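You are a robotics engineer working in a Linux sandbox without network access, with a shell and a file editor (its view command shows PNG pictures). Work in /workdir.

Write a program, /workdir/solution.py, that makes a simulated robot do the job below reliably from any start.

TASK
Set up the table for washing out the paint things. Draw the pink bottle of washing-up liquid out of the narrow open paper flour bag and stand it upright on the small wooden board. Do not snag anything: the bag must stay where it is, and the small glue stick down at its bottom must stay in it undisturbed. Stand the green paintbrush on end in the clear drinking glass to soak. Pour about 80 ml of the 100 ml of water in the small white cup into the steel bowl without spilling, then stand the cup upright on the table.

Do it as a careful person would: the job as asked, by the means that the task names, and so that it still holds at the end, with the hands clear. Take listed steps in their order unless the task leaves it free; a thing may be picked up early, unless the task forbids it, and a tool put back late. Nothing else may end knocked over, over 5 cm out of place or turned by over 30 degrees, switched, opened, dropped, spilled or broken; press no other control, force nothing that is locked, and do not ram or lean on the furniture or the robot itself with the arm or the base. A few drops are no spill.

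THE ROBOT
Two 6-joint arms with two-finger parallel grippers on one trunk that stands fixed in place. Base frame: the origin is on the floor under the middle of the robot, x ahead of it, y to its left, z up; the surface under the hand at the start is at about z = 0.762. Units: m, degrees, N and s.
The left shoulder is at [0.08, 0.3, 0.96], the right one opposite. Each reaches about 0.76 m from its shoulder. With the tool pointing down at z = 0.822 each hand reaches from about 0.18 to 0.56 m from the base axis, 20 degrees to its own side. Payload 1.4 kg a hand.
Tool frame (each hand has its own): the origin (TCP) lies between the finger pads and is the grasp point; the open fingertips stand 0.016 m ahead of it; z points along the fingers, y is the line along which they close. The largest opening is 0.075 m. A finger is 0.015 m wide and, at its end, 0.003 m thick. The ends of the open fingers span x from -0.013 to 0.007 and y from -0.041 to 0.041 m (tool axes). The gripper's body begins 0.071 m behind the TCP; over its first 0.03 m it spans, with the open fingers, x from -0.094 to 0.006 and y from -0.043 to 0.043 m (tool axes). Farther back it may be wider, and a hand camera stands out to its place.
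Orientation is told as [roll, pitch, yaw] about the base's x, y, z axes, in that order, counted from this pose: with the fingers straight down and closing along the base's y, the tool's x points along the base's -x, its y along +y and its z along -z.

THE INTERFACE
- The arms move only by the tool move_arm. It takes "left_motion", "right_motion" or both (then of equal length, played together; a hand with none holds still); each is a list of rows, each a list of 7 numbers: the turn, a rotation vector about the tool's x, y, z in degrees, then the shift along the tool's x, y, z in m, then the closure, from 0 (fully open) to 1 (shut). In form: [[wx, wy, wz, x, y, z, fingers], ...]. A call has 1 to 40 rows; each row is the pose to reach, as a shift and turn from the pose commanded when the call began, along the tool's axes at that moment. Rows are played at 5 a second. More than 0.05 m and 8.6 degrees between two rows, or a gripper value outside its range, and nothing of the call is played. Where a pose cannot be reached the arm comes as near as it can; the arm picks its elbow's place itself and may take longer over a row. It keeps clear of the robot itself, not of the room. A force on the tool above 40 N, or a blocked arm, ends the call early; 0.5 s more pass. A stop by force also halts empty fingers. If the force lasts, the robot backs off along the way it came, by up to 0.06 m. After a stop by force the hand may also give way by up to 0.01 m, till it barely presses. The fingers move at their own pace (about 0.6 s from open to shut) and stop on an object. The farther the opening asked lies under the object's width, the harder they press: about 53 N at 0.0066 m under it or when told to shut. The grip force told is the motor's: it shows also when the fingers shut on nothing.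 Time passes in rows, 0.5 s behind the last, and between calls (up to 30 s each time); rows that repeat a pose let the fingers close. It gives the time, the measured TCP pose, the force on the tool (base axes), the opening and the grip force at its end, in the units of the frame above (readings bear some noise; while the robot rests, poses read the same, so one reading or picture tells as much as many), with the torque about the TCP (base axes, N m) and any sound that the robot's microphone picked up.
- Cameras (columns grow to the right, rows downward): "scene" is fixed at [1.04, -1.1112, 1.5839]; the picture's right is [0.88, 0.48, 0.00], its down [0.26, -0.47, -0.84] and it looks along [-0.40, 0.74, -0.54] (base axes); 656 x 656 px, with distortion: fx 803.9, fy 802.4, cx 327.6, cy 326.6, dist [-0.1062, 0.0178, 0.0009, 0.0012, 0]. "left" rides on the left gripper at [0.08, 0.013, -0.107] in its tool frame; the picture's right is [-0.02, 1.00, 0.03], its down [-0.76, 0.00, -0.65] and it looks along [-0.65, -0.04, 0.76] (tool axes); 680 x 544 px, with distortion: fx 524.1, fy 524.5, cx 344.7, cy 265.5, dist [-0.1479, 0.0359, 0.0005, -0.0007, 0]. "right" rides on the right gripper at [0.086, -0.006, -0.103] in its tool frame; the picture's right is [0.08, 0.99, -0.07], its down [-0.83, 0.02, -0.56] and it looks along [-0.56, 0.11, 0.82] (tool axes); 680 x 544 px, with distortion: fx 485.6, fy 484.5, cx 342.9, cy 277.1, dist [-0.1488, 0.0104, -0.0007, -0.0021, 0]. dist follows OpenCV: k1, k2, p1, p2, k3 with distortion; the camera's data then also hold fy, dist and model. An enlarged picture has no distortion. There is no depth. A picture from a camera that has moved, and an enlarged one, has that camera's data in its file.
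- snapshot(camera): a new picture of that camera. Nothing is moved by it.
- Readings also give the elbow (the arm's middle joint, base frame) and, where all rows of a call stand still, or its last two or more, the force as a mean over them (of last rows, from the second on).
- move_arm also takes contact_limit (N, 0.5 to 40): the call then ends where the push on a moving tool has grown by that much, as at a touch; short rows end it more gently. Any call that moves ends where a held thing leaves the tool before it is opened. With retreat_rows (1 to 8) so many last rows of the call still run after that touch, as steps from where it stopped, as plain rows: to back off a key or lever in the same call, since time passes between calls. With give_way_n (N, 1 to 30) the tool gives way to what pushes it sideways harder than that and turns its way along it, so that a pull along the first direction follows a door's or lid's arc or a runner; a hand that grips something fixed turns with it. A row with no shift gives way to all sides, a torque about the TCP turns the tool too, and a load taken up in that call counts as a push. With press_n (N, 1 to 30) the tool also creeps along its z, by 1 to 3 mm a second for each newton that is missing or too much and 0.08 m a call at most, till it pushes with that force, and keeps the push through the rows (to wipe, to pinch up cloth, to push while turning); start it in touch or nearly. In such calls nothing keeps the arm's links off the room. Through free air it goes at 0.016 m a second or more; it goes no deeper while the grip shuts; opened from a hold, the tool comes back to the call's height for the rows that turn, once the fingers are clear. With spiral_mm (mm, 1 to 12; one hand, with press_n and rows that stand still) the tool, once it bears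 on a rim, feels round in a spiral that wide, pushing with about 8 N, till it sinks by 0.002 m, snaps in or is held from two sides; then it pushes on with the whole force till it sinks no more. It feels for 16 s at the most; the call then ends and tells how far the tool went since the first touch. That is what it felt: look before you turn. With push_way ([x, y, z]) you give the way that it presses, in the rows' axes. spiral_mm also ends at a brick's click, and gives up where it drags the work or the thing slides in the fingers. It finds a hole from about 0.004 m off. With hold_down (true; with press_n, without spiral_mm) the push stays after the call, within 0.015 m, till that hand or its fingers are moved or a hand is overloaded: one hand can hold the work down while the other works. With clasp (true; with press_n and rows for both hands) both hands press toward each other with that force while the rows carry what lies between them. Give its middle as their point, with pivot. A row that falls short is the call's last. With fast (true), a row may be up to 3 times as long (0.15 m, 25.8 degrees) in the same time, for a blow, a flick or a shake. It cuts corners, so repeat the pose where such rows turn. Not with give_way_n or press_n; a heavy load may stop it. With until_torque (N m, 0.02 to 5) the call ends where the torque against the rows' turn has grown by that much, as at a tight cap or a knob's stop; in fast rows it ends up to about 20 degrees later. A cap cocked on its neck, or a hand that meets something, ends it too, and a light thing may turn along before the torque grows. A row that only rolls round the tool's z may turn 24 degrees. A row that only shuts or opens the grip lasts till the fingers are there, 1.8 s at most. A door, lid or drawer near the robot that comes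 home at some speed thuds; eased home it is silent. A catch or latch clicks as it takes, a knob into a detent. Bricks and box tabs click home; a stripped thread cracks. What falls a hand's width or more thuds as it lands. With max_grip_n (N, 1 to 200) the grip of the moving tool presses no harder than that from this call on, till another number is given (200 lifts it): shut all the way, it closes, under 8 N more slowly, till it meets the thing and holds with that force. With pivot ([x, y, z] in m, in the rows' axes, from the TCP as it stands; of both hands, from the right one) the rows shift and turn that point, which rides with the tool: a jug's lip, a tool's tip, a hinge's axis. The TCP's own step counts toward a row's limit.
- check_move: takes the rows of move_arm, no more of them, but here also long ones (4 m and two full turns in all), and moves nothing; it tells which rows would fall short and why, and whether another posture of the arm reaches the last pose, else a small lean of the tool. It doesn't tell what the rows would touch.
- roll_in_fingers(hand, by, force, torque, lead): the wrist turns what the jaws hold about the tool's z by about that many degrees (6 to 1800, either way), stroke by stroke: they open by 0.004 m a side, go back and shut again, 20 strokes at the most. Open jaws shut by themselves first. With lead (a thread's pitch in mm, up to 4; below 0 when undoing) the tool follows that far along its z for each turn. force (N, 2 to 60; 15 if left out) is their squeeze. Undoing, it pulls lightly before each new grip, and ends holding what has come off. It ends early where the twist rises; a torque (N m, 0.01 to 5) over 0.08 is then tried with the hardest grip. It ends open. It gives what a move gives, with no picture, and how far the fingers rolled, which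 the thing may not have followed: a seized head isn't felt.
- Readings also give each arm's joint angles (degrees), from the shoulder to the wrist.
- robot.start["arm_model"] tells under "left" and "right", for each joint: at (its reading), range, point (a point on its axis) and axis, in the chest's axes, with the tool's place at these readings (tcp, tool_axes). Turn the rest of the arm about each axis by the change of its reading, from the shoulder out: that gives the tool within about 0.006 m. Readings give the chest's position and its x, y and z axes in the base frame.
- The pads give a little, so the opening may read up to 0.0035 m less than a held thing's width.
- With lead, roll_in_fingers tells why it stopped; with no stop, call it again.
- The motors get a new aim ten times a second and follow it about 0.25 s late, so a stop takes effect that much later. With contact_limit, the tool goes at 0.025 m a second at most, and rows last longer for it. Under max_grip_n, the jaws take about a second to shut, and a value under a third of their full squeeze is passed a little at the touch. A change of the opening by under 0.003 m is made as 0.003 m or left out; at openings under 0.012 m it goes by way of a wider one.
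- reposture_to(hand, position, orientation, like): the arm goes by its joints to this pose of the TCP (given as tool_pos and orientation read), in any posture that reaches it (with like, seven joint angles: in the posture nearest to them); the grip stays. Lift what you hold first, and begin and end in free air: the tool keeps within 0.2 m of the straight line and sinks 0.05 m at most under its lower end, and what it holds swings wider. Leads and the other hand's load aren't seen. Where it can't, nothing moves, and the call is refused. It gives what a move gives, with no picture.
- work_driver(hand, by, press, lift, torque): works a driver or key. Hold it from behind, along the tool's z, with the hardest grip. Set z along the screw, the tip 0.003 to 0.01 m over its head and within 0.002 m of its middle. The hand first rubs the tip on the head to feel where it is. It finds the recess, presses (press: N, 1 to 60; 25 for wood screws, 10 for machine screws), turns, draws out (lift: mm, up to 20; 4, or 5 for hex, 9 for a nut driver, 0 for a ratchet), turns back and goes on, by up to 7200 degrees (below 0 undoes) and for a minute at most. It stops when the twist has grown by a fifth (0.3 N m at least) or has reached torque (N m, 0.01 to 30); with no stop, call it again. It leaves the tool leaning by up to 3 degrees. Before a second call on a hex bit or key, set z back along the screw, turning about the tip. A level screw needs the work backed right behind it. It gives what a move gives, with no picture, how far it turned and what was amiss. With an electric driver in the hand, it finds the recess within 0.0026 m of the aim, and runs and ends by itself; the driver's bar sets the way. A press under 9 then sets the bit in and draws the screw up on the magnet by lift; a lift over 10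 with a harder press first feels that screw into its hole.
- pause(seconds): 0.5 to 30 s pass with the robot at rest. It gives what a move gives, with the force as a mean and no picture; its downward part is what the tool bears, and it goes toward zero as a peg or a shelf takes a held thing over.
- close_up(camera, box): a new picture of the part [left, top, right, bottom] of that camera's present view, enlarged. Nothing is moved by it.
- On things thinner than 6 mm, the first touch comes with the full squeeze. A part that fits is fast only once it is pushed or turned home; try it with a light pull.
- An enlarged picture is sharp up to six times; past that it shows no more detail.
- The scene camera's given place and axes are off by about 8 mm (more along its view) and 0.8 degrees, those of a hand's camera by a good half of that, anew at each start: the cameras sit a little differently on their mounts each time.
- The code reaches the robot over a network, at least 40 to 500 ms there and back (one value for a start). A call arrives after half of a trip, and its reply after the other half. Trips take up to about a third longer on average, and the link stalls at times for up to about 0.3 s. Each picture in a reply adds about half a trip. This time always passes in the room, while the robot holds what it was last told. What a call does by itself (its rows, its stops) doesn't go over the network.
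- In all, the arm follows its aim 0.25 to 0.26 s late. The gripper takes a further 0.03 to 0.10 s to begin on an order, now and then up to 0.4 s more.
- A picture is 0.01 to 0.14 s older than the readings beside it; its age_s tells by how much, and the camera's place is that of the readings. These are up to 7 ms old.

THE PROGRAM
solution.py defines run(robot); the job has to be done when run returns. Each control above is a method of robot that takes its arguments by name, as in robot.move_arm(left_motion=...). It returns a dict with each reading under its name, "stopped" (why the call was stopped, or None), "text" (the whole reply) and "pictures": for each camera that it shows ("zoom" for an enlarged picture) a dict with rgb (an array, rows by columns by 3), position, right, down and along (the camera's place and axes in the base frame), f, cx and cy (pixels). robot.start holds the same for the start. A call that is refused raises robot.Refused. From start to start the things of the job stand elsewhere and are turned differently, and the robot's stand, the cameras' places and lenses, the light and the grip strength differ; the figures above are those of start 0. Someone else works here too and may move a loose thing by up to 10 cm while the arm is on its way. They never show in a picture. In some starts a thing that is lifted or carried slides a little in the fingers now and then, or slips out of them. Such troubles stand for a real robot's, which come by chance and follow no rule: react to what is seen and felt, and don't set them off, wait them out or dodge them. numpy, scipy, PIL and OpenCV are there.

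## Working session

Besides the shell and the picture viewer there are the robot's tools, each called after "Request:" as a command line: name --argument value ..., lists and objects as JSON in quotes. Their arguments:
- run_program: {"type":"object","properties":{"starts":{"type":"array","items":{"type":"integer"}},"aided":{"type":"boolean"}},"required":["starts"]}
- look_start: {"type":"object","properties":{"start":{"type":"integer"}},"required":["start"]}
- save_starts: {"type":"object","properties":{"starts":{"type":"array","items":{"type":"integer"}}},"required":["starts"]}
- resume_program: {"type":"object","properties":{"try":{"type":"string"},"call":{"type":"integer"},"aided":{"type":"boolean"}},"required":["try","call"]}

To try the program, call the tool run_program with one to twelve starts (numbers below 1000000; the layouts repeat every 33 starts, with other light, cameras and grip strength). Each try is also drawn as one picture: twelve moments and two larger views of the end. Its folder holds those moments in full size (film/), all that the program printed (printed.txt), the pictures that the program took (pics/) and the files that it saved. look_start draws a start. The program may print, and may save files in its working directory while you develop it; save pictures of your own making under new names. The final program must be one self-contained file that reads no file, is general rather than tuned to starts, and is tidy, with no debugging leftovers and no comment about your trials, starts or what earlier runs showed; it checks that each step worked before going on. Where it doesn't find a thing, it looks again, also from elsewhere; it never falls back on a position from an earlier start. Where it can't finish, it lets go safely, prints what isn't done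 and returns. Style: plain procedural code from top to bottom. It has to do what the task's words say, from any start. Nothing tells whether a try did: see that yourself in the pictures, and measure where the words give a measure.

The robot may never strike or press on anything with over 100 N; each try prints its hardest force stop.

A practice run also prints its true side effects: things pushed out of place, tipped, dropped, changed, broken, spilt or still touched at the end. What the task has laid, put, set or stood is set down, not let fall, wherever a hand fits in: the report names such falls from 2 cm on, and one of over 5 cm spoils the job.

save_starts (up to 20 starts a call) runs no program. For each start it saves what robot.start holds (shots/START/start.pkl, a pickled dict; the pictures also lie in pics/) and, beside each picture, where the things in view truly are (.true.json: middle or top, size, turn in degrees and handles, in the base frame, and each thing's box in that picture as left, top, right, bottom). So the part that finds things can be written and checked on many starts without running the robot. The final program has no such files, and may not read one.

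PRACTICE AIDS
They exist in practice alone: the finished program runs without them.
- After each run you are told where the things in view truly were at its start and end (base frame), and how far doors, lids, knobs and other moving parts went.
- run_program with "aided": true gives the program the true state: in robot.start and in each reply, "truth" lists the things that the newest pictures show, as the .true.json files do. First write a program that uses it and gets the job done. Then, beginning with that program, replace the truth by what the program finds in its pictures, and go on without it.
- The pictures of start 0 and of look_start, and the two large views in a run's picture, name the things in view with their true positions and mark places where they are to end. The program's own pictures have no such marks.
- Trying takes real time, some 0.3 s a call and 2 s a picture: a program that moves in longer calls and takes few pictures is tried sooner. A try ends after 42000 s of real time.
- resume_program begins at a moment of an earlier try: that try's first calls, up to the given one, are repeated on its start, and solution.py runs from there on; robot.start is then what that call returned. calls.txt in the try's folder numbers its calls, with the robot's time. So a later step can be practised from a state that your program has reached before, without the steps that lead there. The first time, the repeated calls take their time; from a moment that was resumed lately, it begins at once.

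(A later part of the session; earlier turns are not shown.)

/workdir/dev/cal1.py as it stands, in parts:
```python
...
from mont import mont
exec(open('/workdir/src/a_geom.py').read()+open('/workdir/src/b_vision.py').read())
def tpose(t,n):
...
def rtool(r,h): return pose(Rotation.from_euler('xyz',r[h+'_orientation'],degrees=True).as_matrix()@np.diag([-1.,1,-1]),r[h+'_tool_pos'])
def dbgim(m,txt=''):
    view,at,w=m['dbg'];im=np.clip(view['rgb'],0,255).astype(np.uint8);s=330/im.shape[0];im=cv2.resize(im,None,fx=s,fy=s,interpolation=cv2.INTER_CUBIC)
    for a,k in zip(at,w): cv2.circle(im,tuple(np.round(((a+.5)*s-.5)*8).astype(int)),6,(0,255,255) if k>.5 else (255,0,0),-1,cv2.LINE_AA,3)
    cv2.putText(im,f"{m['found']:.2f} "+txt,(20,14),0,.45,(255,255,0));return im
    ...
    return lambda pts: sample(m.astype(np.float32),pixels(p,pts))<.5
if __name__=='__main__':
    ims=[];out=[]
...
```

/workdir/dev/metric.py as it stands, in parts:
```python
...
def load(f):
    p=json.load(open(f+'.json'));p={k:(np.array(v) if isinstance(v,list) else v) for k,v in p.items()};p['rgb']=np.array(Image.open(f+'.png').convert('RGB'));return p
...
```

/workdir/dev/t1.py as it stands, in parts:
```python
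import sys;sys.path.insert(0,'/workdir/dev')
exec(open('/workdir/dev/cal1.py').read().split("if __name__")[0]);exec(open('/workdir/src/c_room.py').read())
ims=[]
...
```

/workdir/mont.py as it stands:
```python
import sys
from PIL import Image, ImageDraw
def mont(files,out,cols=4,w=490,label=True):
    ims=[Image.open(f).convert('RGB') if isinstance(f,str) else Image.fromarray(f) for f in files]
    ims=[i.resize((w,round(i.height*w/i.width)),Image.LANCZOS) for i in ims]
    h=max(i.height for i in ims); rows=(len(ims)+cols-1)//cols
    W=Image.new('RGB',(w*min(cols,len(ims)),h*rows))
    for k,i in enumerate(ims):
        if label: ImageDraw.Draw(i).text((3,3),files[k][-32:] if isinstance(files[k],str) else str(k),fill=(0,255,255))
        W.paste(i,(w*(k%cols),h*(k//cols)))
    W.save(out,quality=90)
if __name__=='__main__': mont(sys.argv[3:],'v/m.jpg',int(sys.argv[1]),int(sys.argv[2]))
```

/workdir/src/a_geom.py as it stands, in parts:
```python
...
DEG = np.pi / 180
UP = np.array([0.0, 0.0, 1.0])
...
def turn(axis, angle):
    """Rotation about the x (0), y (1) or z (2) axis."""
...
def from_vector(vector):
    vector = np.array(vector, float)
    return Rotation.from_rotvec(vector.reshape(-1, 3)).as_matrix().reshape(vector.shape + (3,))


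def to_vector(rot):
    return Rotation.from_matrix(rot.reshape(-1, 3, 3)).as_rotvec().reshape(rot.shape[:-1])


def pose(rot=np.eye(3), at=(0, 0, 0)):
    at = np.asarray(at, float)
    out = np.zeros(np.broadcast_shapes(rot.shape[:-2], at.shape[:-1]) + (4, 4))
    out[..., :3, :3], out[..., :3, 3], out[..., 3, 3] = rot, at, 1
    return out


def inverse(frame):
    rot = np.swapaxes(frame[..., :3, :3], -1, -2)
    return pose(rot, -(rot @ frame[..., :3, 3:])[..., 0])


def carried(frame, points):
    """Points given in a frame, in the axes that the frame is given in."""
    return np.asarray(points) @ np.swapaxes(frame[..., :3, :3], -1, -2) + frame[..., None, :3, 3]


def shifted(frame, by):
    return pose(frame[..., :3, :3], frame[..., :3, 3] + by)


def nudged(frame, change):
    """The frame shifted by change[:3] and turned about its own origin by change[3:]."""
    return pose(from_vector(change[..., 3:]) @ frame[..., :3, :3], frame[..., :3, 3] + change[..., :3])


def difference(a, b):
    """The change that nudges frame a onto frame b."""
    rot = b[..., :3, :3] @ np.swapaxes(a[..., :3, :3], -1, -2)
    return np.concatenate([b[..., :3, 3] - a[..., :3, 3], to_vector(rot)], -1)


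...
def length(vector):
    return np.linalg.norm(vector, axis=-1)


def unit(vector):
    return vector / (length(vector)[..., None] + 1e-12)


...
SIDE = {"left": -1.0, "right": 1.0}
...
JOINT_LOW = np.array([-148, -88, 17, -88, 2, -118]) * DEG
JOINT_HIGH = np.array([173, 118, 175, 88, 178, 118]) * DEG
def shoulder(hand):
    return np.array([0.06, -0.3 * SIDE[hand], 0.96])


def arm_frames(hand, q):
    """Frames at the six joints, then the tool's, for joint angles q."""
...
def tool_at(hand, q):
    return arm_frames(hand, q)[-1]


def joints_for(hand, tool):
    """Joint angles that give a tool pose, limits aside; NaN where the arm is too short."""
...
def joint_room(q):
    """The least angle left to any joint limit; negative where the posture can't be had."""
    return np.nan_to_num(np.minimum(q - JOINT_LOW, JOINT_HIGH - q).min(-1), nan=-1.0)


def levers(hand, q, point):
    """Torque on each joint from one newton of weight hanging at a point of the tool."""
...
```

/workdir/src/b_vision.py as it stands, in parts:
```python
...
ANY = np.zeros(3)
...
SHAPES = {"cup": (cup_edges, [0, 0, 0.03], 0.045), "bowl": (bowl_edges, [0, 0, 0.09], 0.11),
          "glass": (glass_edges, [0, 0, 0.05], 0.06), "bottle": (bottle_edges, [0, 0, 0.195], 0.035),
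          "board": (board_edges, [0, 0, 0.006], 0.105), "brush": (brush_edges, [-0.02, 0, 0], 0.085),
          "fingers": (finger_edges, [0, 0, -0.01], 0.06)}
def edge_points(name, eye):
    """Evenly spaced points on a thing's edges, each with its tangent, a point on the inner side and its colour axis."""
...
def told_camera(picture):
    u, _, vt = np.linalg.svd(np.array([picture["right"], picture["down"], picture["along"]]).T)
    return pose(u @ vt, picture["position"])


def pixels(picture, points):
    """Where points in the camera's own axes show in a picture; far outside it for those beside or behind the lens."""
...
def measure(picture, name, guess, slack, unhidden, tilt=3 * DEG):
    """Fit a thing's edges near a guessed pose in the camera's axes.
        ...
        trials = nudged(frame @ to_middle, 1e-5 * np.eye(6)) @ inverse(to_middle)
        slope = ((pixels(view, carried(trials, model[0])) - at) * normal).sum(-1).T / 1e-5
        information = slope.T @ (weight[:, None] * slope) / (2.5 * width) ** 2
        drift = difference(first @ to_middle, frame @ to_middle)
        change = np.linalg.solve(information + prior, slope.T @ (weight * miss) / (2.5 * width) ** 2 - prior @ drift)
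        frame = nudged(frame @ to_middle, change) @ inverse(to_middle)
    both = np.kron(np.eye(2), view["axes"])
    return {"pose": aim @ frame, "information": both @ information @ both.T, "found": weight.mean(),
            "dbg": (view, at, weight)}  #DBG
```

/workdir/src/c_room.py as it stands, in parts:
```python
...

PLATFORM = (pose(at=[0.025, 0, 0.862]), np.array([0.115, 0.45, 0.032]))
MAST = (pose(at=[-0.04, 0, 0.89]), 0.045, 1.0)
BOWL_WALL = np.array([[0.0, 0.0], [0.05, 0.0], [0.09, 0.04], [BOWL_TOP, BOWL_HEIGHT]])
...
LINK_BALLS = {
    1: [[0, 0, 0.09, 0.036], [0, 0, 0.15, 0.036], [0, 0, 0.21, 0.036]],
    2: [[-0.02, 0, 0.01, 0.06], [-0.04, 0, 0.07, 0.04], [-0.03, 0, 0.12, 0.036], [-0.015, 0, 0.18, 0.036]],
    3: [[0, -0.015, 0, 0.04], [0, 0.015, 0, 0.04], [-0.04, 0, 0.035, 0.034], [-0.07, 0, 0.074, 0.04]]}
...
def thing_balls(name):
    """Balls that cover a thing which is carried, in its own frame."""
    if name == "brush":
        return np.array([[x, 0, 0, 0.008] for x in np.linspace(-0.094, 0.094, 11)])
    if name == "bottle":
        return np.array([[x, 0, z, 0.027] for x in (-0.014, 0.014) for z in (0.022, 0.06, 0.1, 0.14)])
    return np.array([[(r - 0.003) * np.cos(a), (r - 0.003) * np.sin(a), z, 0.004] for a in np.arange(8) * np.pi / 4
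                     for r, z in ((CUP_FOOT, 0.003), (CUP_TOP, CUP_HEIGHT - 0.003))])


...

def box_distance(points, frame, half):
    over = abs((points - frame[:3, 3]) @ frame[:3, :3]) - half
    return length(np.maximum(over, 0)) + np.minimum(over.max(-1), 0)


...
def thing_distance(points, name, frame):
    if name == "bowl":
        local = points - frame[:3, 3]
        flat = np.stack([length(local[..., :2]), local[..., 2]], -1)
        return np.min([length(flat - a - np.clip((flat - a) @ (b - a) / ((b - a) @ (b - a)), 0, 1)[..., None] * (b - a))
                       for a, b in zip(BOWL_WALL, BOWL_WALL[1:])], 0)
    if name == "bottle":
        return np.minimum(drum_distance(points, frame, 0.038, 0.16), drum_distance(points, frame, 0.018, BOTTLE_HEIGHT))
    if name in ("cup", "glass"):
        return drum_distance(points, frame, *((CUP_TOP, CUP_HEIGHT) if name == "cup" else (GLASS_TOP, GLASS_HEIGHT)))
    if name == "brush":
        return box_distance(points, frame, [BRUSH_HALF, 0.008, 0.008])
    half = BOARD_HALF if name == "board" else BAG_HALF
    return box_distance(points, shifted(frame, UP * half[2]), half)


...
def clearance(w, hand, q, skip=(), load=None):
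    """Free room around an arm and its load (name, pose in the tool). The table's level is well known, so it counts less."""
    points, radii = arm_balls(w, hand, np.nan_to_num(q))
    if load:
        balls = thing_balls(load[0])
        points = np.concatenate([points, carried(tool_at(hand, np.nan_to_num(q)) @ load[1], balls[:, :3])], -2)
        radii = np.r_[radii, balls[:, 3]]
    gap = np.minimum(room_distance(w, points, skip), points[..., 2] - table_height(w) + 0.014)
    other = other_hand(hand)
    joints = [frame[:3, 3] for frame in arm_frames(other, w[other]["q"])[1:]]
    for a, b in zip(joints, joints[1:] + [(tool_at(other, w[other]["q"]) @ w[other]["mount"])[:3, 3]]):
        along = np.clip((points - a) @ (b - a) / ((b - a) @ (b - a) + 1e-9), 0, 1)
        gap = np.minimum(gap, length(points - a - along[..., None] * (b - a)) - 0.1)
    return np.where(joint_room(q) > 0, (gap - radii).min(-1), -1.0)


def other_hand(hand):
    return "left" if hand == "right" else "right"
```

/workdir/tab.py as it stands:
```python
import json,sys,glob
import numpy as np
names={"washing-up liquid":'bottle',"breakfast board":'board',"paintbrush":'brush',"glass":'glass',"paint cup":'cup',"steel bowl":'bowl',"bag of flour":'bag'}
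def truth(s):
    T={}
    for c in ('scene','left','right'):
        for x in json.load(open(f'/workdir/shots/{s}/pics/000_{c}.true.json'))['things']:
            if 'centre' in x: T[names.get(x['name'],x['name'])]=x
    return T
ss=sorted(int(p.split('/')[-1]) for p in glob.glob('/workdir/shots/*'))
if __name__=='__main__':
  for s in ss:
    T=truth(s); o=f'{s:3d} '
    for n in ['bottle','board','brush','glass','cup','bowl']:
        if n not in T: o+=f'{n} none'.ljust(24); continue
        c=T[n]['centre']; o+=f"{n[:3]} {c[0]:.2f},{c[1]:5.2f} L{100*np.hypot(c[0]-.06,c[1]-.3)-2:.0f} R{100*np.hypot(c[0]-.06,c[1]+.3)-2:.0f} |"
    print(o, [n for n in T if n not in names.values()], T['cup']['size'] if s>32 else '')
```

View /workdir/v/m.jpg

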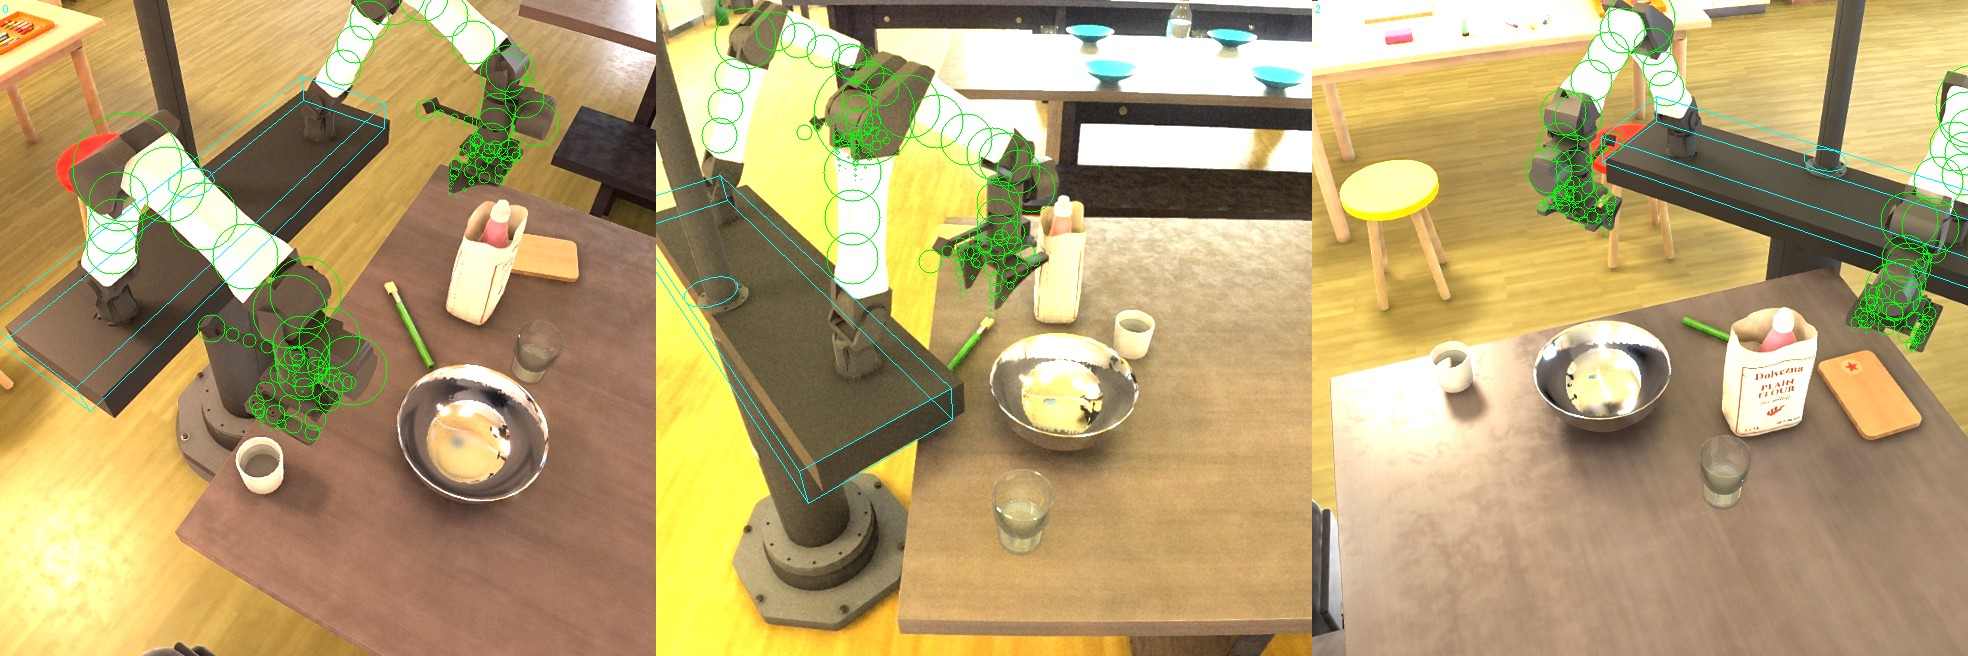

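```bash
cd /workdir; python3 - <<'E'
s=open('src/c_room.py').read()
s=s.replace("(pose(at=[0.025, 0, 0.862]), np.array([0.115, 0.45, 0.032]))","(pose(at=[0.04, 0, 0.845]), np.array([0.118, 0.452, 0.028]))")
s=s.replace("MAST = (pose(at=[-0.04, 0, 0.89]), 0.045, 1.0)","MAST = (pose(at=[-0.03, 0, 0.87]), 0.035, 1.0)")
a=s.index("    other = other_hand(hand)");b=s.index("    return np.where(joint_room")
s=s[:a]+'''    other = other_hand(hand)
    frames = arm_frames(other, w[other]["q"])
    corners = [frame[:3, 3] for frame in frames[1:5] + [frames[-1], frames[-1] @ w[other]["mount"]]]
    for a, b in zip(corners, corners[1:]):
        gap = np.minimum(gap, line_distance(points, a, b) - 0.09)
    elbow = arm_frames(hand, np.nan_to_num(q))[2][..., None, :3, 3]
    own = line_distance(points, shoulder(hand) - 0.05 * UP, elbow) - 0.055
    gap = np.where(np.arange(len(radii)) < len(LINK_BALLS[1] + LINK_BALLS[2]), gap, np.minimum(gap, own))
'''+s[b:]
s=s.replace('''def box_distance(''','''def line_distance(points, a, b):
    along = np.clip(((points - a) * (b - a)).sum(-1) / ((b - a) ** 2).sum(-1), 0, 1)
    return length(points - a - along[..., None] * (b - a))


def box_distance(''')
a=s.index("        return np.min([length(flat");b=s.index('    if name == "bottle":\n        return np.minimum')
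s=s[:a]+"        return np.min([line_distance(flat, a, b) for a, b in zip(BOWL_WALL, BOWL_WALL[1:])], 0)\n"+s[b:]
open('src/c_room.py','w').write(s)
s=open('src/a_geom.py').read()
s=s.replace("    return np.linalg.norm(vector, axis=-1)",'    return np.sqrt(np.einsum("...i,...i->...", vector, vector))')
open('src/a_geom.py','w').write(s)
E
cat > src/e_move.py <<'E'

# ---------------------------------------------------------------- moving

STIFFNESS = np.array([80.0, 80, 80, 10, 10, 10])
FRICTION = np.array([0.25, 0.7, 0.6, 0.3, 0.25, 0.35]) * DEG
WIDEST_GAP = 0.075


def take_readings(w, reply):
    for hand in SIDE:
        arm = w[hand]
        rot = Rotation.from_euler("xyz", reply[hand + "_orientation"], degrees=True).as_matrix() @ turn(1, np.pi)
        arm["told"] = pose(rot, reply[hand + "_tool_pos"])
        arm["read"] = np.delete(reply[hand + "_joint angles"], 2) * DEG
        arm["gap"] = reply[hand + "_finger_gap"]
    refresh_arms(w)


def tool_of(w, hand):
    return tool_at(hand, w[hand]["q"])


def send(w, hand, orders, **options):
    """Play joint orders, one to a row. Raises RuntimeError if the arm is stopped on the way."""
    arm = w[hand]
    fine = [arm["order"]]
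    for order in orders:
        step = difference(tool_at(hand, fine[-1]), tool_at(hand, order))
        parts = int(max(length(step[:3]) / 0.047, length(step[3:]) / (8.2 * DEG))) + 1
        fine.extend(np.linspace(fine[-1], order, parts + 1)[1:])
    for first in range(1, len(fine), 40):
        part = np.array(fine[first:first + 40])
        steps = inverse(tool_at(hand, arm["order"])) @ tool_at(hand, part)
        rows = np.c_[to_vector(steps[:, :3, :3]) / DEG, steps[:, :3, 3], np.full(len(part), arm["closure"])]
        reply = w["robot"].move_arm(**{hand + "_motion": rows.tolist()}, **options)
        take_readings(w, reply)
        arm["order"] = part[-1]
        log_move(w, hand, reply, len(part))  #DBG
        if reply["stopped"] or "out of reach" in reply["text"]:
            arm["order"], arm["goal"] = arm["read"], arm["q"]
            return False
    return True


def orders_for(w, hand, path, ways, weights):
    """What the motors must be told so that the soft arm truly takes these postures under its load."""
    arm = w[hand]
    sag = np.asarray(weights)[..., None] * levers(hand, path, arm["hook"]) / STIFFNESS
    drag = np.where(ways > 0, arm["drag"][1], np.where(ways < 0, arm["drag"][0], 0))
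    return np.clip(path - joint_error(w, hand, path) - sag + drag, JOINT_LOW - DEG, JOINT_HIGH + DEG)


def follow(w, hand, path, pace=1.0, weight=None):
    """Move along a path of postures, easing in and out. With weight, the load borne changes to that on the way."""
    arm = w[hand]
    path = np.vstack([arm["goal"], path])
    tools = tool_at(hand, path)
    steps = difference(tools[:-1], tools[1:])
    cost = np.max([length(steps[:, :3]) / 0.04, length(steps[:, 3:]) / (7 * DEG),
                   abs(np.diff(path, axis=0)).max(1) / (10 * DEG)], 0) / pace
    run = np.r_[0, np.cumsum(cost + 1e-6)]
    weights = [arm["weight"], arm["weight"] if weight is None else weight]
    calls = int(run[-1] / 27) + 1
    for call in range(calls):
        rows = max(int(np.ceil(min(1.5 * run[-1] / calls, run[-1] / calls + 4))), 1 if weight is None else 3)
        speed = np.minimum(np.minimum(np.arange(rows) + 1, rows - np.arange(rows)), 5)
        at = (call + np.r_[0, np.cumsum(speed), speed.sum()] / speed.sum()) * run[-1] / calls
        postures = np.array([np.interp(at, run, column) for column in path.T]).T
        ways = []
        for change in np.diff(postures, axis=0):
            arm["way"] = np.where((abs(change) > 1e-5) & (np.ptp(postures, axis=0) > 0.15 * DEG), np.sign(change), arm["way"])
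            ways.append(arm["way"])
        borne = np.interp(at[1:], run[[0, -1]], weights)
        arm["goal"], arm["weight"] = postures[-1], borne[-1]
        if not send(w, hand, orders_for(w, hand, postures[1:], np.array(ways), borne)):
            return False
    return True


def settle(w, hand, within=0.0015, tries=3):
    """Work off what friction has left between the arm and its goal, and learn that friction."""
    arm = w[hand]
    for _ in range(tries):
        off = difference(tool_of(w, hand), tool_at(hand, arm["goal"]))
        if length(off[:3]) < within and length(off[3:]) < within / 0.1:
            return
        short = np.clip(arm["goal"] - arm["q"], -1.5 * DEG, 1.5 * DEG)
        for k in np.flatnonzero(abs(short) > 0.09 * DEG):
            arm["drag"][int(arm["way"][k] > 0), k] += short[k]
            arm["way"][k] = np.sign(short[k])
        arm["drag"] = np.clip(arm["drag"], -3 * FRICTION, 3 * FRICTION)
        send(w, hand, [orders_for(w, hand, arm["goal"], arm["way"], arm["weight"])] * 2)


def straight(start, end, count=12):
    """Poses on the straight way between two poses, or between two stacks of them."""
    share = np.linspace(0, 1, count)[:, None]
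    return nudged(start[..., None, :, :], share * difference(start, end)[..., None, :])


def go_straight(w, hand, tool, pace=1.0, weight=None):
    path = joints_for(hand, straight(tool_at(hand, w[hand]["goal"]), tool))[1:]
    return joint_room(path).min() > -DEG and follow(w, hand, path, pace, weight)


def levelled(hand, path, held):
    """The postures, with the tool turned about its own point so that what it holds is upright."""
    tools = tool_at(hand, path)
    axis = (tools @ held)[..., :3, 2]
    fix = unit(np.cross(axis, UP)) * np.arccos(np.clip(axis[..., 2:], -1, 1))
    return joints_for(hand, pose(from_vector(fix) @ tools[..., :3, :3], tools[..., :3, 3]))


def find_route(w, hand, start, goal, load=None):
    """A path of postures that keeps clear of everything and keeps a bottle or cup upright; None if there is none."""
    t = np.linspace(0, 1, 31)[:, None]
    ends = np.minimum(clearance(w, hand, np.array([start, goal]), load=load), 0.04)
    wanted = np.minimum(0.04, np.minimum(ends[0] + 0.15 * t[:, 0], ends[1] + 0.15 * (1 - t[:, 0]))) - 0.002
    best = (np.inf, None)
    for spread, count in ((0.0, 1), (0.5, 30), (1.0, 50), (1.0, 50), (1.7, 80)):
        bends = spread * DEG * (w["dice"].normal(size=(2, count, 1, 6)) * [15, 20, 25, 25, 20, 20] - [0, 20, 10, 0, 0, 0])
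        paths = start + t * (goal - start) + 3 * t * (1 - t) * ((1 - t) * bends[0] + t * bends[1])
        paths[:, 1:-1] = np.clip(paths[:, 1:-1], JOINT_LOW + 0.5 * DEG, JOINT_HIGH - 0.5 * DEG)
        if load and load[0] != "brush":
            paths[:, 1:-1] = levelled(hand, paths[:, 1:-1], load[1])
        room = clearance(w, hand, paths[:, 1:-1], load=load)
        jumps = np.nan_to_num(abs(np.diff(paths, axis=1)).max(-1), nan=9.0)
        lacking = np.maximum(wanted[1:-1] - room, 0).max(1)
        safe = (room > np.minimum(wanted[1:-1] - 0.004, 0.012)).all(1) & (jumps.max(1) < 25 * DEG)
        cost = np.where(safe, jumps.sum(1) + 100 * lacking, np.inf)
        if cost.min() < best[0]:
            best = (cost.min(), paths[cost.argmin()])
            if lacking[cost.argmin()] < 0.004:
                break
    return best[1]


def travel(w, hand, goal, pace=1.0):
    path = find_route(w, hand, w[hand]["goal"], goal, load_of(w, hand))
    return path is not None and follow(w, hand, path[1:], pace)


def set_fingers(w, hand, closure, force=200):
    w[hand]["closure"] = closure
    send(w, hand, [w[hand]["order"]] * 2, max_grip_n=force)

E
cat > dev/dbg.py <<'E'

import pickle as _pk, time as _time
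_OUT=[];_LOG=[];_MOV=[]
_NM={"washing-up liquid":'bottle',"breakfast board":'board',"paintbrush":'brush',"glass":'glass',"paint cup":'cup',"steel bowl":'bowl',"bag of flour":'bag'}
np.set_printoptions(precision=4,suppress=True,linewidth=200)
def log(*a):
    _OUT.append(' '.join(('%.4f'%x if isinstance(x,float) else str(x)) for x in a));open('log.txt','w').write('\n'.join(_OUT)+'\n')
def log_move(w,hand,reply,n):
    a=w[hand];w['time']=reply['time']
    _MOV.append(dict(hand=hand,t=reply['time'],n=n,order=a['order'].copy(),read=a['read'].copy(),goal=a['goal'].copy(),q=a['q'].copy(),way=a['way'].copy(),weight=a['weight'],hook=np.array(a['hook']),gap=a['gap'],force=reply[hand+'_force']))
    odd=[l for l in reply['text'].split('\n') if not l.startswith(('left_','right_','chest','time')) and 'joints allow' not in l]
    if odd: log('  !!',reply['time'],odd)
def truths(r): return {_NM[t['name']]:t for t in r.get('truth') or [] if 'centre' in t and t['name'] in _NM}
def log_pic(w,cam,r,tag=''):
    p=dict(list(r['pictures'].values())[0]);p['rgb']=cv2.imencode('.png',p['rgb'])[1]
    _LOG.append(dict(cam=cam,tag=tag,pic=p,truth=truths(r),t=w.get('time',0),arms={h:{k:np.array(w[h][k]) for k in('read','told','gap','weight','way','hook')} for h in SIDE}))
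def log_save(): _pk.dump(dict(pics=_LOG,moves=_MOV),open('log.pkl','wb'))
def tpose(t,n):
    c=np.array(t['centre'],float)
    if n!='brush': c[2]=t['foot_top_z'][0]
    return pose(turn(2,t['yaw']*DEG),c)
E
cat > dev/exp3.py <<'E'
def standing_things(w): return w['things']
def table_height(w): return w['table']
def joint_error(w,hand,q): return 0*q
def load_of(w,hand): return None
def refresh_arms(w):
    for h in SIDE: w[h]['q']=w[h]['read']
def run(robot):
    w=dict(robot=robot,dice=np.random.default_rng(int(robot.start['pictures']['left']['f']*10)))
    T=truths(robot.start);w['things']={n:tpose(t,n) for n,t in T.items()};w['table']=T['bowl']['foot_top_z'][0]
    for h in SIDE: w[h]=dict(closure=0.,weight=0.,hook=np.zeros(3),way=np.zeros(6),drag=np.array([-FRICTION,FRICTION]))
    take_readings(w,robot.start)
    for h in SIDE:
        a=w[h];a['order']=a['goal']=a['read'];a['mount']=inverse(a['told'])@told_camera(robot.start['pictures'][h])
    park=np.array([-35,-10,85,50,90,0])*DEG
    for h in SIDE: go_straight(w,h,shifted(tool_of(w,h),.09*UP))
    travel(w,'right',park)
    for h in SIDE:
        p=robot.start['pictures'][h];a=w[h]
        q=w['dice'].uniform([-30,-10,25,-70,30,-115],[70,90,140,85,150,115],(40000,6))*DEG
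        cam=inverse(tool_at(h,q)@a['mount']);n=0
        for name in ('cup','bowl','glass','board','brush','bottle'):
            c=carried(w['things'][name],[SHAPES[name][1]]);X=carried(cam,c)[:,0];uv=pixels(p,X);m=.7*SHAPES[name][2]/np.maximum(X[:,2],.01)*p['f']
            ok=(X[:,2]>.12)&(length(X)<.55)&(uv[:,1]>m)&(((uv[:,1]<230-m*.3)&(uv[:,0]>m)&(uv[:,0]<680-m))|((abs(uv[:,0]-340)<110-m*.5)&(uv[:,1]<430-m)))
            eye=inverse(cam)[:,:3,3];ray=c+(eye-c)[:,None]*np.linspace(.05,.9,12)[:,None]
            n=n+(ok&(thing_distance(ray,'bag',w['things']['bag']).min(1)>(0 if name=='bottle' else .02)))
        q=q[n>=2];q=q[clearance(w,h,q)>.04];log(h,len(q))
        pick=[0]
        for i in range(13): pick.append(length((q[:,None]-q[pick])*[1,1.5,1.5,1,1,.5]).min(1).argmax())
        q=list(q[pick])
        while q:
            g=q.pop(int(abs(np.array(q)-a['goal']).max(1).argmin()));t=_time.process_time()
            ok=travel(w,h,g);log(ok,_time.process_time()-t,1000*difference(tool_of(w,h),tool_at(h,g))[:3])
            if ok:
                settle(w,h,tries=2);log('    ',1000*difference(tool_of(w,h),tool_at(h,g))[:3])
                log_pic(w,h,robot.snapshot(camera=h))
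        travel(w,h,park)
    log_pic(w,'scene',robot.snapshot(camera='scene'))
    log_save()
E
cat src/a_geom.py src/b_vision.py src/c_room.py src/e_move.py dev/dbg.py dev/exp3.py > solution.py
```

```text
(no output)
```

Request:
run_program --starts '[0,2,5,6,10,16]' --aided true

```text
start 0: the program ran to its end; ended at 188 s after 112 calls; force stops 0; side effects: none; picture: runs/006_start0/film.png
truly, at the start (base frame, m): washing-up liquid middle [0.626, 0.025, 0.878], turned -85.0 degrees; breakfast board middle [0.724, 0.238, 0.768], turned -26.0 degrees; paintbrush middle [0.442, -0.113, 0.769], turned -154.0 degrees; glass top [0.419, -0.296, 0.771], turned 50.0 degrees; paint cup middle [0.652, -0.131, 0.792], turned -92.0 degrees; steel bowl middle [0.794, -0.268, 0.808], turned -100.0 degrees; glass middle [0.419, -0.296, 0.81], turned 50.0 degrees; bag of flour middle [0.628, 0.01, 0.856], turned -85.0 degrees
truly, at the end (base frame, m): washing-up liquid middle [0.626, 0.025, 0.878], turned -85.0 degrees; breakfast board middle [0.724, 0.238, 0.768], turned -26.0 degrees; paintbrush middle [0.442, -0.113, 0.769], turned -154.0 degrees; glass top [0.419, -0.296, 0.771], turned 50.0 degrees; paint cup middle [0.652, -0.131, 0.792], turned -92.0 degrees; steel bowl middle [0.794, -0.268, 0.808], turned -100.0 degrees; glass middle [0.419, -0.296, 0.81], turned 50.0 degrees

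start 2: the program ran to its end; ended at 179 s after 102 calls; force stops 0; side effects: none; picture: runs/006_start2/film.png
truly, at the start (base frame, m): washing-up liquid middle [0.526, 0.145, 0.874], turned -90.0 degrees; breakfast board middle [0.578, 0.301, 0.765], turned 111.0 degrees; paintbrush middle [0.449, 0.008, 0.765], turned 141.0 degrees; glass top [0.671, 0.029, 0.768], turned 31.0 degrees; paint cup middle [0.403, -0.367, 0.789], turned -49.0 degrees; steel bowl middle [0.645, -0.173, 0.805], turned -105.0 degrees; bag of flour middle [0.526, 0.13, 0.853], turned -90.0 degrees; glass middle [0.671, 0.029, 0.807], turned 31.0 degrees
truly, at the end (base frame, m): washing-up liquid middle [0.526, 0.145, 0.874], turned -90.0 degrees; breakfast board middle [0.578, 0.301, 0.765], turned 111.0 degrees; paintbrush middle [0.449, 0.008, 0.765], turned 141.0 degrees; glass top [0.671, 0.029, 0.768], turned 31.0 degrees; paint cup middle [0.403, -0.367, 0.789], turned -49.0 degrees; steel bowl middle [0.645, -0.173, 0.805], turned -105.0 degrees

start 5: the program ran to its end; ended at 207 s after 101 calls; force stops 0; side effects: none; picture: runs/006_start5/film.png
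truly, at the start (base frame, m): washing-up liquid middle [0.695, 0.078, 0.873], turned -95.0 degrees; breakfast board middle [0.77, 0.28, 0.764], turned -96.0 degrees; paintbrush middle [0.535, -0.094, 0.764], turned 113.0 degrees; glass top [0.503, -0.233, 0.767], turned -102.0 degrees; paint cup middle [0.815, -0.176, 0.788], turned -142.0 degrees; steel bowl middle [0.685, -0.394, 0.804], turned -8.0 degrees; glass middle [0.503, -0.233, 0.806], turned -102.0 degrees; bag of flour middle [0.693, 0.063, 0.852], turned -95.0 degrees
truly, at the end (base frame, m): washing-up liquid middle [0.695, 0.078, 0.873], turned -95.0 degrees; breakfast board middle [0.77, 0.28, 0.764], turned -96.0 degrees; paintbrush middle [0.535, -0.094, 0.764], turned 113.0 degrees; glass top [0.503, -0.233, 0.767], turned -102.0 degrees; paint cup middle [0.815, -0.176, 0.788], turned -142.0 degrees; steel bowl middle [0.685, -0.394, 0.804], turned -8.0 degrees

start 6: the program ran to its end; ended at 173 s after 97 calls; force stops 0; side effects: none; picture: runs/006_start6/film.png
truly, at the start (base frame, m): washing-up liquid middle [0.547, 0.151, 0.871], turned -87.0 degrees; breakfast board middle [0.577, 0.33, 0.762], turned 15.0 degrees; paintbrush middle [0.344, 0.04, 0.762], turned 17.0 degrees; glass top [0.356, -0.333, 0.765], turned -38.0 degrees; paint cup middle [0.687, -0.027, 0.786], turned -80.0 degrees; steel bowl middle [0.661, -0.271, 0.802], turned 29.0 degrees; glass middle [0.356, -0.333, 0.804], turned -38.0 degrees; bag of flour middle [0.548, 0.136, 0.85], turned -87.0 degrees
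truly, at the end (base frame, m): washing-up liquid middle [0.547, 0.151, 0.871], turned -87.0 degrees; breakfast board middle [0.577, 0.33, 0.762], turned 15.0 degrees; paintbrush middle [0.344, 0.04, 0.762], turned 17.0 degrees; paint cup middle [0.687, -0.027, 0.786], turned -80.0 degrees; steel bowl middle [0.661, -0.271, 0.802], turned 29.0 degrees; glass middle [0.356, -0.333, 0.804], turned -38.0 degrees

start 10: the program ran to its end; ended at 169 s after 101 calls; force stops 0; side effects: none; picture: runs/006_start10/film.png
truly, at the start (base frame, m): washing-up liquid middle [0.616, 0.069, 0.87], turned -96.0 degrees; breakfast board middle [0.461, 0.277, 0.76], turned 117.0 degrees; paintbrush middle [0.448, 0.05, 0.761], turned -63.0 degrees; glass top [0.673, -0.102, 0.763], turned -89.0 degrees; paint cup middle [0.435, -0.303, 0.784], turned -141.0 degrees; steel bowl middle [0.653, -0.326, 0.8], turned -26.0 degrees; bag of flour middle [0.615, 0.054, 0.848], turned -96.0 degrees; glass middle [0.673, -0.102, 0.802], turned -89.0 degrees
truly, at the end (base frame, m): washing-up liquid middle [0.616, 0.069, 0.87], turned -96.0 degrees; breakfast board middle [0.461, 0.277, 0.76], turned 117.0 degrees; paintbrush middle [0.448, 0.05, 0.761], turned -63.0 degrees; glass top [0.673, -0.102, 0.763], turned -89.0 degrees; paint cup middle [0.435, -0.303, 0.784], turned -141.0 degrees; steel bowl middle [0.653, -0.326, 0.8], turned -26.0 degrees; wall table top [1.402, -0.085, 0.754], turned -92.0 degrees

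start 16: the program ran to its end; ended at 168 s after 101 calls; force stops 0; side effects: none; picture: runs/006_start16/film.png
truly, at the start (base frame, m): washing-up liquid middle [0.639, 0.137, 0.876], turned -89.0 degrees; breakfast board middle [0.602, 0.41, 0.766], turned 98.0 degrees; paintbrush middle [0.561, -0.045, 0.767], turned 112.0 degrees; glass top [0.48, -0.254, 0.769], turned 42.0 degrees; paint cup middle [0.678, -0.087, 0.79], turned -8.0 degrees; steel bowl middle [0.688, -0.307, 0.806], turned 80.0 degrees; glass middle [0.48, -0.254, 0.808], turned 42.0 degrees; bag of flour middle [0.64, 0.122, 0.854], turned -89.0 degrees
truly, at the end (base frame, m): washing-up liquid middle [0.639, 0.137, 0.876], turned -89.0 degrees; breakfast board middle [0.602, 0.41, 0.766], turned 98.0 degrees; paintbrush middle [0.561, -0.045, 0.767], turned 112.0 degrees; glass top [0.48, -0.254, 0.769], turned 42.0 degrees; paint cup middle [0.678, -0.087, 0.79], turned -8.0 degrees; steel bowl middle [0.688, -0.307, 0.806], turned 80.0 degrees
```

```bash
cd /workdir; d=$(ls -d runs/* | tail -1); head -40 $d/log.txt | cut -c1-200; grep -h '!!' runs/006*/log.txt | cut -c1-250 | head
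```

```text
left 77
True 0.0066 [0.9062 0.1532 1.5829]
     [ 0.2351 -0.0945  1.0404]
True 0.0068 [ 1.6568  1.9381 -0.7086]
     [ 0.4528 -0.5356  1.1537]
True 0.0106 [-1.0002 -0.2839  2.9671]
     [-1.1012 -1.184   1.0509]
True 0.0077 [-2.6035 -1.5948 -1.7872]
     [-0.5314  0.7887 -0.9957]
True 0.0069 [ 1.0903  0.5464 -1.0731]
     [-0.3096  0.0574 -1.0277]
True 0.0066 [ 0.4437 -0.4511  0.158 ]
     [ 0.4437 -0.4511  0.158 ]
True 0.0080 [-3.9841 -1.7766  1.0404]
     [ 2.1421  1.7232 -0.5023]
True 0.0392 [ 0.4787  1.3142 -4.8401]
     [-0.1502 -1.1554  0.2904]
True 0.0363 [4.0674 1.7491 7.7951]
     [-0.1852 -0.9826  0.0492]
True 0.0074 [-0.9451  0.1707 -3.0515]
     [-0.3524 -0.6744  0.4784]
True 0.0090 [ 1.4482 -0.9193 -6.9084]
     [-0.2874  0.4541  4.0368]
True 0.0085 [-0.2296  1.2798  3.5751]
     [ 1.2198 -0.2432  3.1868]
True 0.0068 [ 0.6888 -1.6939 -2.4406]
     [ 0.3475 -0.9999 -0.4154]
True 0.0081 [ 0.1514 -0.1044  2.8224]
     [ 0.6662 -0.7773  0.1099]
right 204
True 0.0082 [-1.3126 -0.4517  0.7744]
     [-0.593  -0.6452  0.5301]
True 0.0074 [-2.8767 -5.7056 -1.0967]
     [1.3984 1.6167 1.3616]
True 0.0083 [ 0.4165 -0.993  -2.5241]
     [-0.0729  1.3852  0.3852]
True 0.0085 [-0.8906  1.7255  1.1259]
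     [ 1.1747 -0.6762  0.3448]
True 0.0078 [ 1.0461 -1.0739  0.3773]
     [ 0.1879  0.4584 -0.2741]
```

```bash
cd /workdir; cat > dev/base.py <<'E'
import sys;sys.path.insert(0,'/workdir/dev')
exec(open('/workdir/dev/cal1.py').read().split("if __name__")[0]);exec(open('/workdir/src/c_room.py').read())
np.set_printoptions(precision=2,suppress=True,linewidth=200)
import glob
def loadlog(d):
    L=pickle.load(open(d+'/log.pkl','rb'))
    for l in L['pics']: l['pic']['rgb']=cv2.imdecode(l['pic']['rgb'],1)
    return L
E
cat > dev/t2.py <<'E'
exec(open('/workdir/dev/base.py').read())
ims=[];D=[]
for s in range(33):
    d=pickle.load(open(f'/workdir/shots/{s}/start.pkl','rb'))
    for h in SIDE:
        p=d['pictures'][h];g=inverse(told_camera(p))@rtool(d,h)
        m=measure(p,'fingers',g,.012,lambda x:True,tilt=.3*DEG)
        D.append(np.r_[1000*(inverse(g)@m['pose'])[:3,3],m['found']]);m['dbg'][0]['rgb']*=1.8;ims.append(dbgim(m,f'{s}{h}'))
D=np.array(D);print(D.mean(0),D.std(0),D.min(0),D.max(0))
mont(ims[:6],'/workdir/v/m.jpg',3,600)
E
sed -i 's/s=330\/im.shape\[0\]/s=globals().get("DW",330)\/im.shape[0]/' dev/cal1.py; sed -i 's/^ims=\[\];D=\[\]/ims=[];D=[];DW=600/' dev/t2.py; python3 dev/t2.py
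```

```text
[ 0.33 -1.04 -1.55  0.77] [3.79 2.89 4.57 0.05] [ -8.48  -6.79 -10.78   0.6 ] [7.79 6.39 6.91 0.84]
```

View /workdir/v/m.jpg

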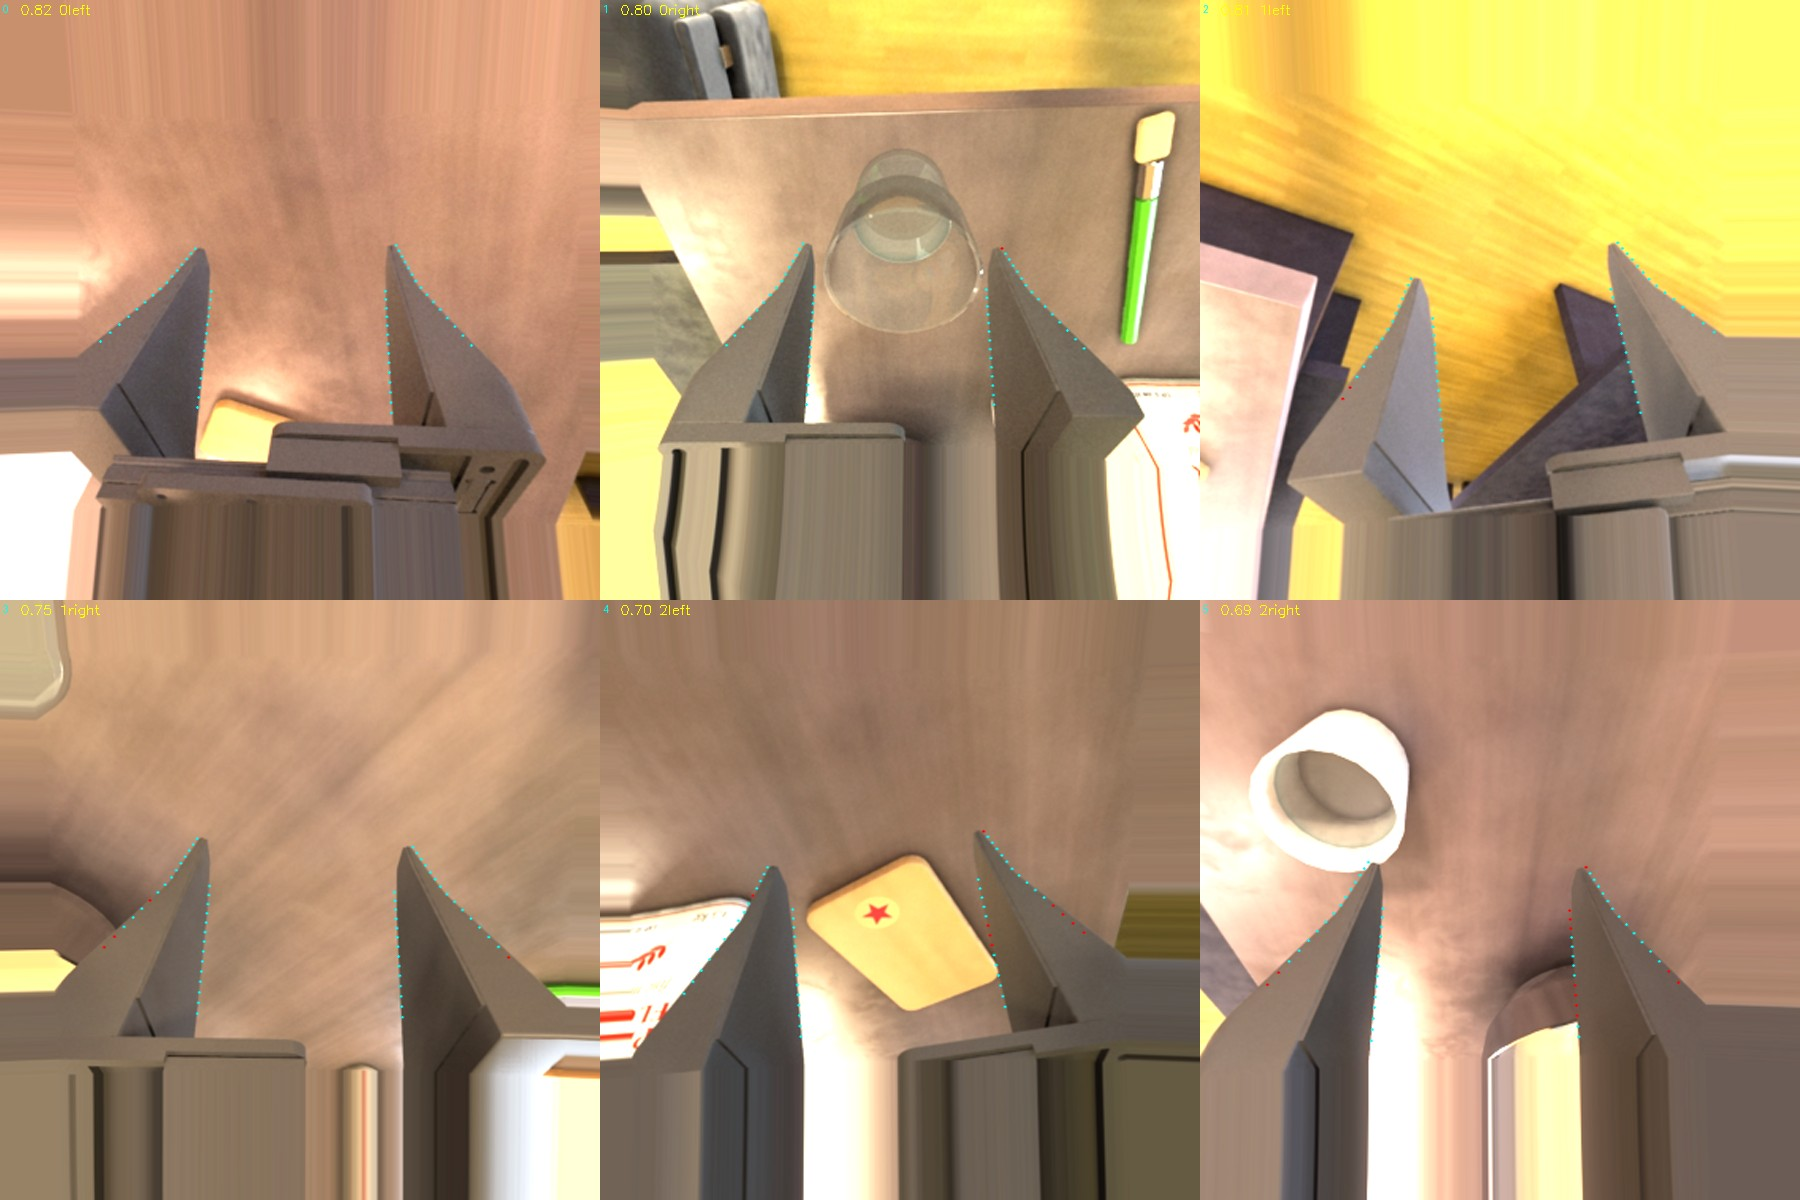

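```bash
cd /workdir; python3 - <<'E'
s=open('src/b_vision.py').read()
s=s.replace('"dbg": (view, at, weight)}  #DBG','"dbg": (view, at, weight), "dbg2": (model, frame, normal, miss, slope),  #DBG\n            }')
open('src/b_vision.py','w').write(s)
E
cat > dev/shapefit.py <<'E'
exec(open('/workdir/dev/base.py').read())
def shapefit(name,make,P,data,sig,pose_sig,tilt,its=4,slack=.012):
    P=np.array(P,float);P0=P.copy();_,mid,rad=SHAPES[name]
    for it in range(its):
        H=np.diag(1/np.array(sig,float)**2);b=H@(P0-P);D=[];F=[]
        for p,g,un in data:
            SHAPES[name]=(lambda e:make(e,P/1000),mid,rad)
            m=measure(p,name,g,slack,un,tilt=tilt)
            if m is None or m['found']<.55: continue
            view,at,wt=m['dbg'];model,frame,normal,miss,J=m['dbg2'];eye=inverse(frame)[:3,3]
            base=edge_points(name,eye)[0];idx=length(model[0][:,None]-base).argmin(1);K=[]
            for k in range(len(P)):
                Q=P.copy();Q[k]+=1e-3;SHAPES[name]=(lambda e:make(e,Q/1000),mid,rad);x=edge_points(name,eye)[0]
                dx=(x-base)[idx] if x.shape==base.shape else 0*base[idx]
                K.append(((pixels(view,carried(frame,model[0]+dx))-pixels(view,carried(frame,model[0])))*normal).sum(1)/1e-3)
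            K=np.array(K).T;W=wt[:,None]/4
            dr=difference(inverse(pose(view['axes']))@g@pose(at=mid),frame@pose(at=mid));pr=np.diag(np.repeat([pose_sig,tilt],3)**-2.)
            A=J.T@(W*J)+pr;B=J.T@(W*K);r=J.T@(W[:,0]*miss)-pr@dr
            H+=K.T@(W*K)-B.T@np.linalg.solve(A,B);b+=K.T@(W[:,0]*miss)-B.T@np.linalg.solve(A,r)
            D.append(1000*(inverse(g)@m['pose'])[:3,3]);F.append([m['found'],np.sqrt((wt*miss**2).sum()/wt.sum())])
        P+=np.linalg.solve(H,b);print(name,len(F),np.mean(F,0),np.mean(D,0),np.std(D,0),P)
    return P
if __name__=='__main__':
    def make(eye,P):
        outer=np.array([[P[0],P[1],.0145],[P[2],P[3],P[4]],[.007,P[5],-.041]])
        inner=np.array([[P[0]-.001,.0375,P[6]],[P[7],.0375,P[8]],[P[9],P[10],-.032]])
        return [(line*[1,s,1],xyz(0.007,s*0.0375,-0.02),ANY) for line in (outer,inner) for s in (-1,1)]
    data=[]
    for s in range(33):
        d=pickle.load(open(f'/workdir/shots/{s}/start.pkl','rb'))
        for h in SIDE: p=d['pictures'][h];data.append((p,inverse(told_camera(p))@rtool(d,h),lambda x:True))
    shapefit('fingers',make,[6,39.7,7,43.7,-11,54,16,-11,16,-40,37.5],data,[.5,1,.3,1,3,2,.3,1,.3,3,.3],.004,.4*DEG,6)
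E
python3 dev/shapefit.py
```

```text
fingers 66 [0.79 0.6 ] [ 0.54 -1.02 -1.59] [3.81 2.9  4.59] [  6.05  39.59   6.91  43.94 -13.61  55.26  16.08  -8.86  15.51 -42.22  37.87]
fingers 66 [0.82 0.3 ] [ 0.37 -1.02 -1.05] [3.83 2.9  4.55] [  6.06  39.57   6.93  43.81 -13.21  55.36  16.14  -8.73  15.47 -42.21  37.87]
fingers 66 [0.82 0.3 ] [ 0.35 -1.02 -1.08] [3.83 2.9  4.55] [  6.05  39.55   6.93  43.9  -13.48  55.37  16.14  -8.73  15.46 -42.22  37.87]
fingers 66 [0.82 0.3 ] [ 0.34 -1.02 -1.07] [3.83 2.9  4.55] [  6.05  39.56   6.93  43.9  -13.47  55.37  16.14  -8.73  15.46 -42.22  37.87]
fingers 66 [0.82 0.3 ] [ 0.34 -1.02 -1.08] [3.83 2.9  4.55] [  6.05  39.56   6.93  43.9  -13.47  55.37  16.14  -8.74  15.46 -42.22  37.86]
fingers 66 [0.82 0.3 ] [ 0.34 -1.02 -1.08] [3.83 2.9  4.55] [  6.05  39.56   6.93  43.89 -13.47  55.37  16.14  -8.74  15.46 -42.22  37.86]
```

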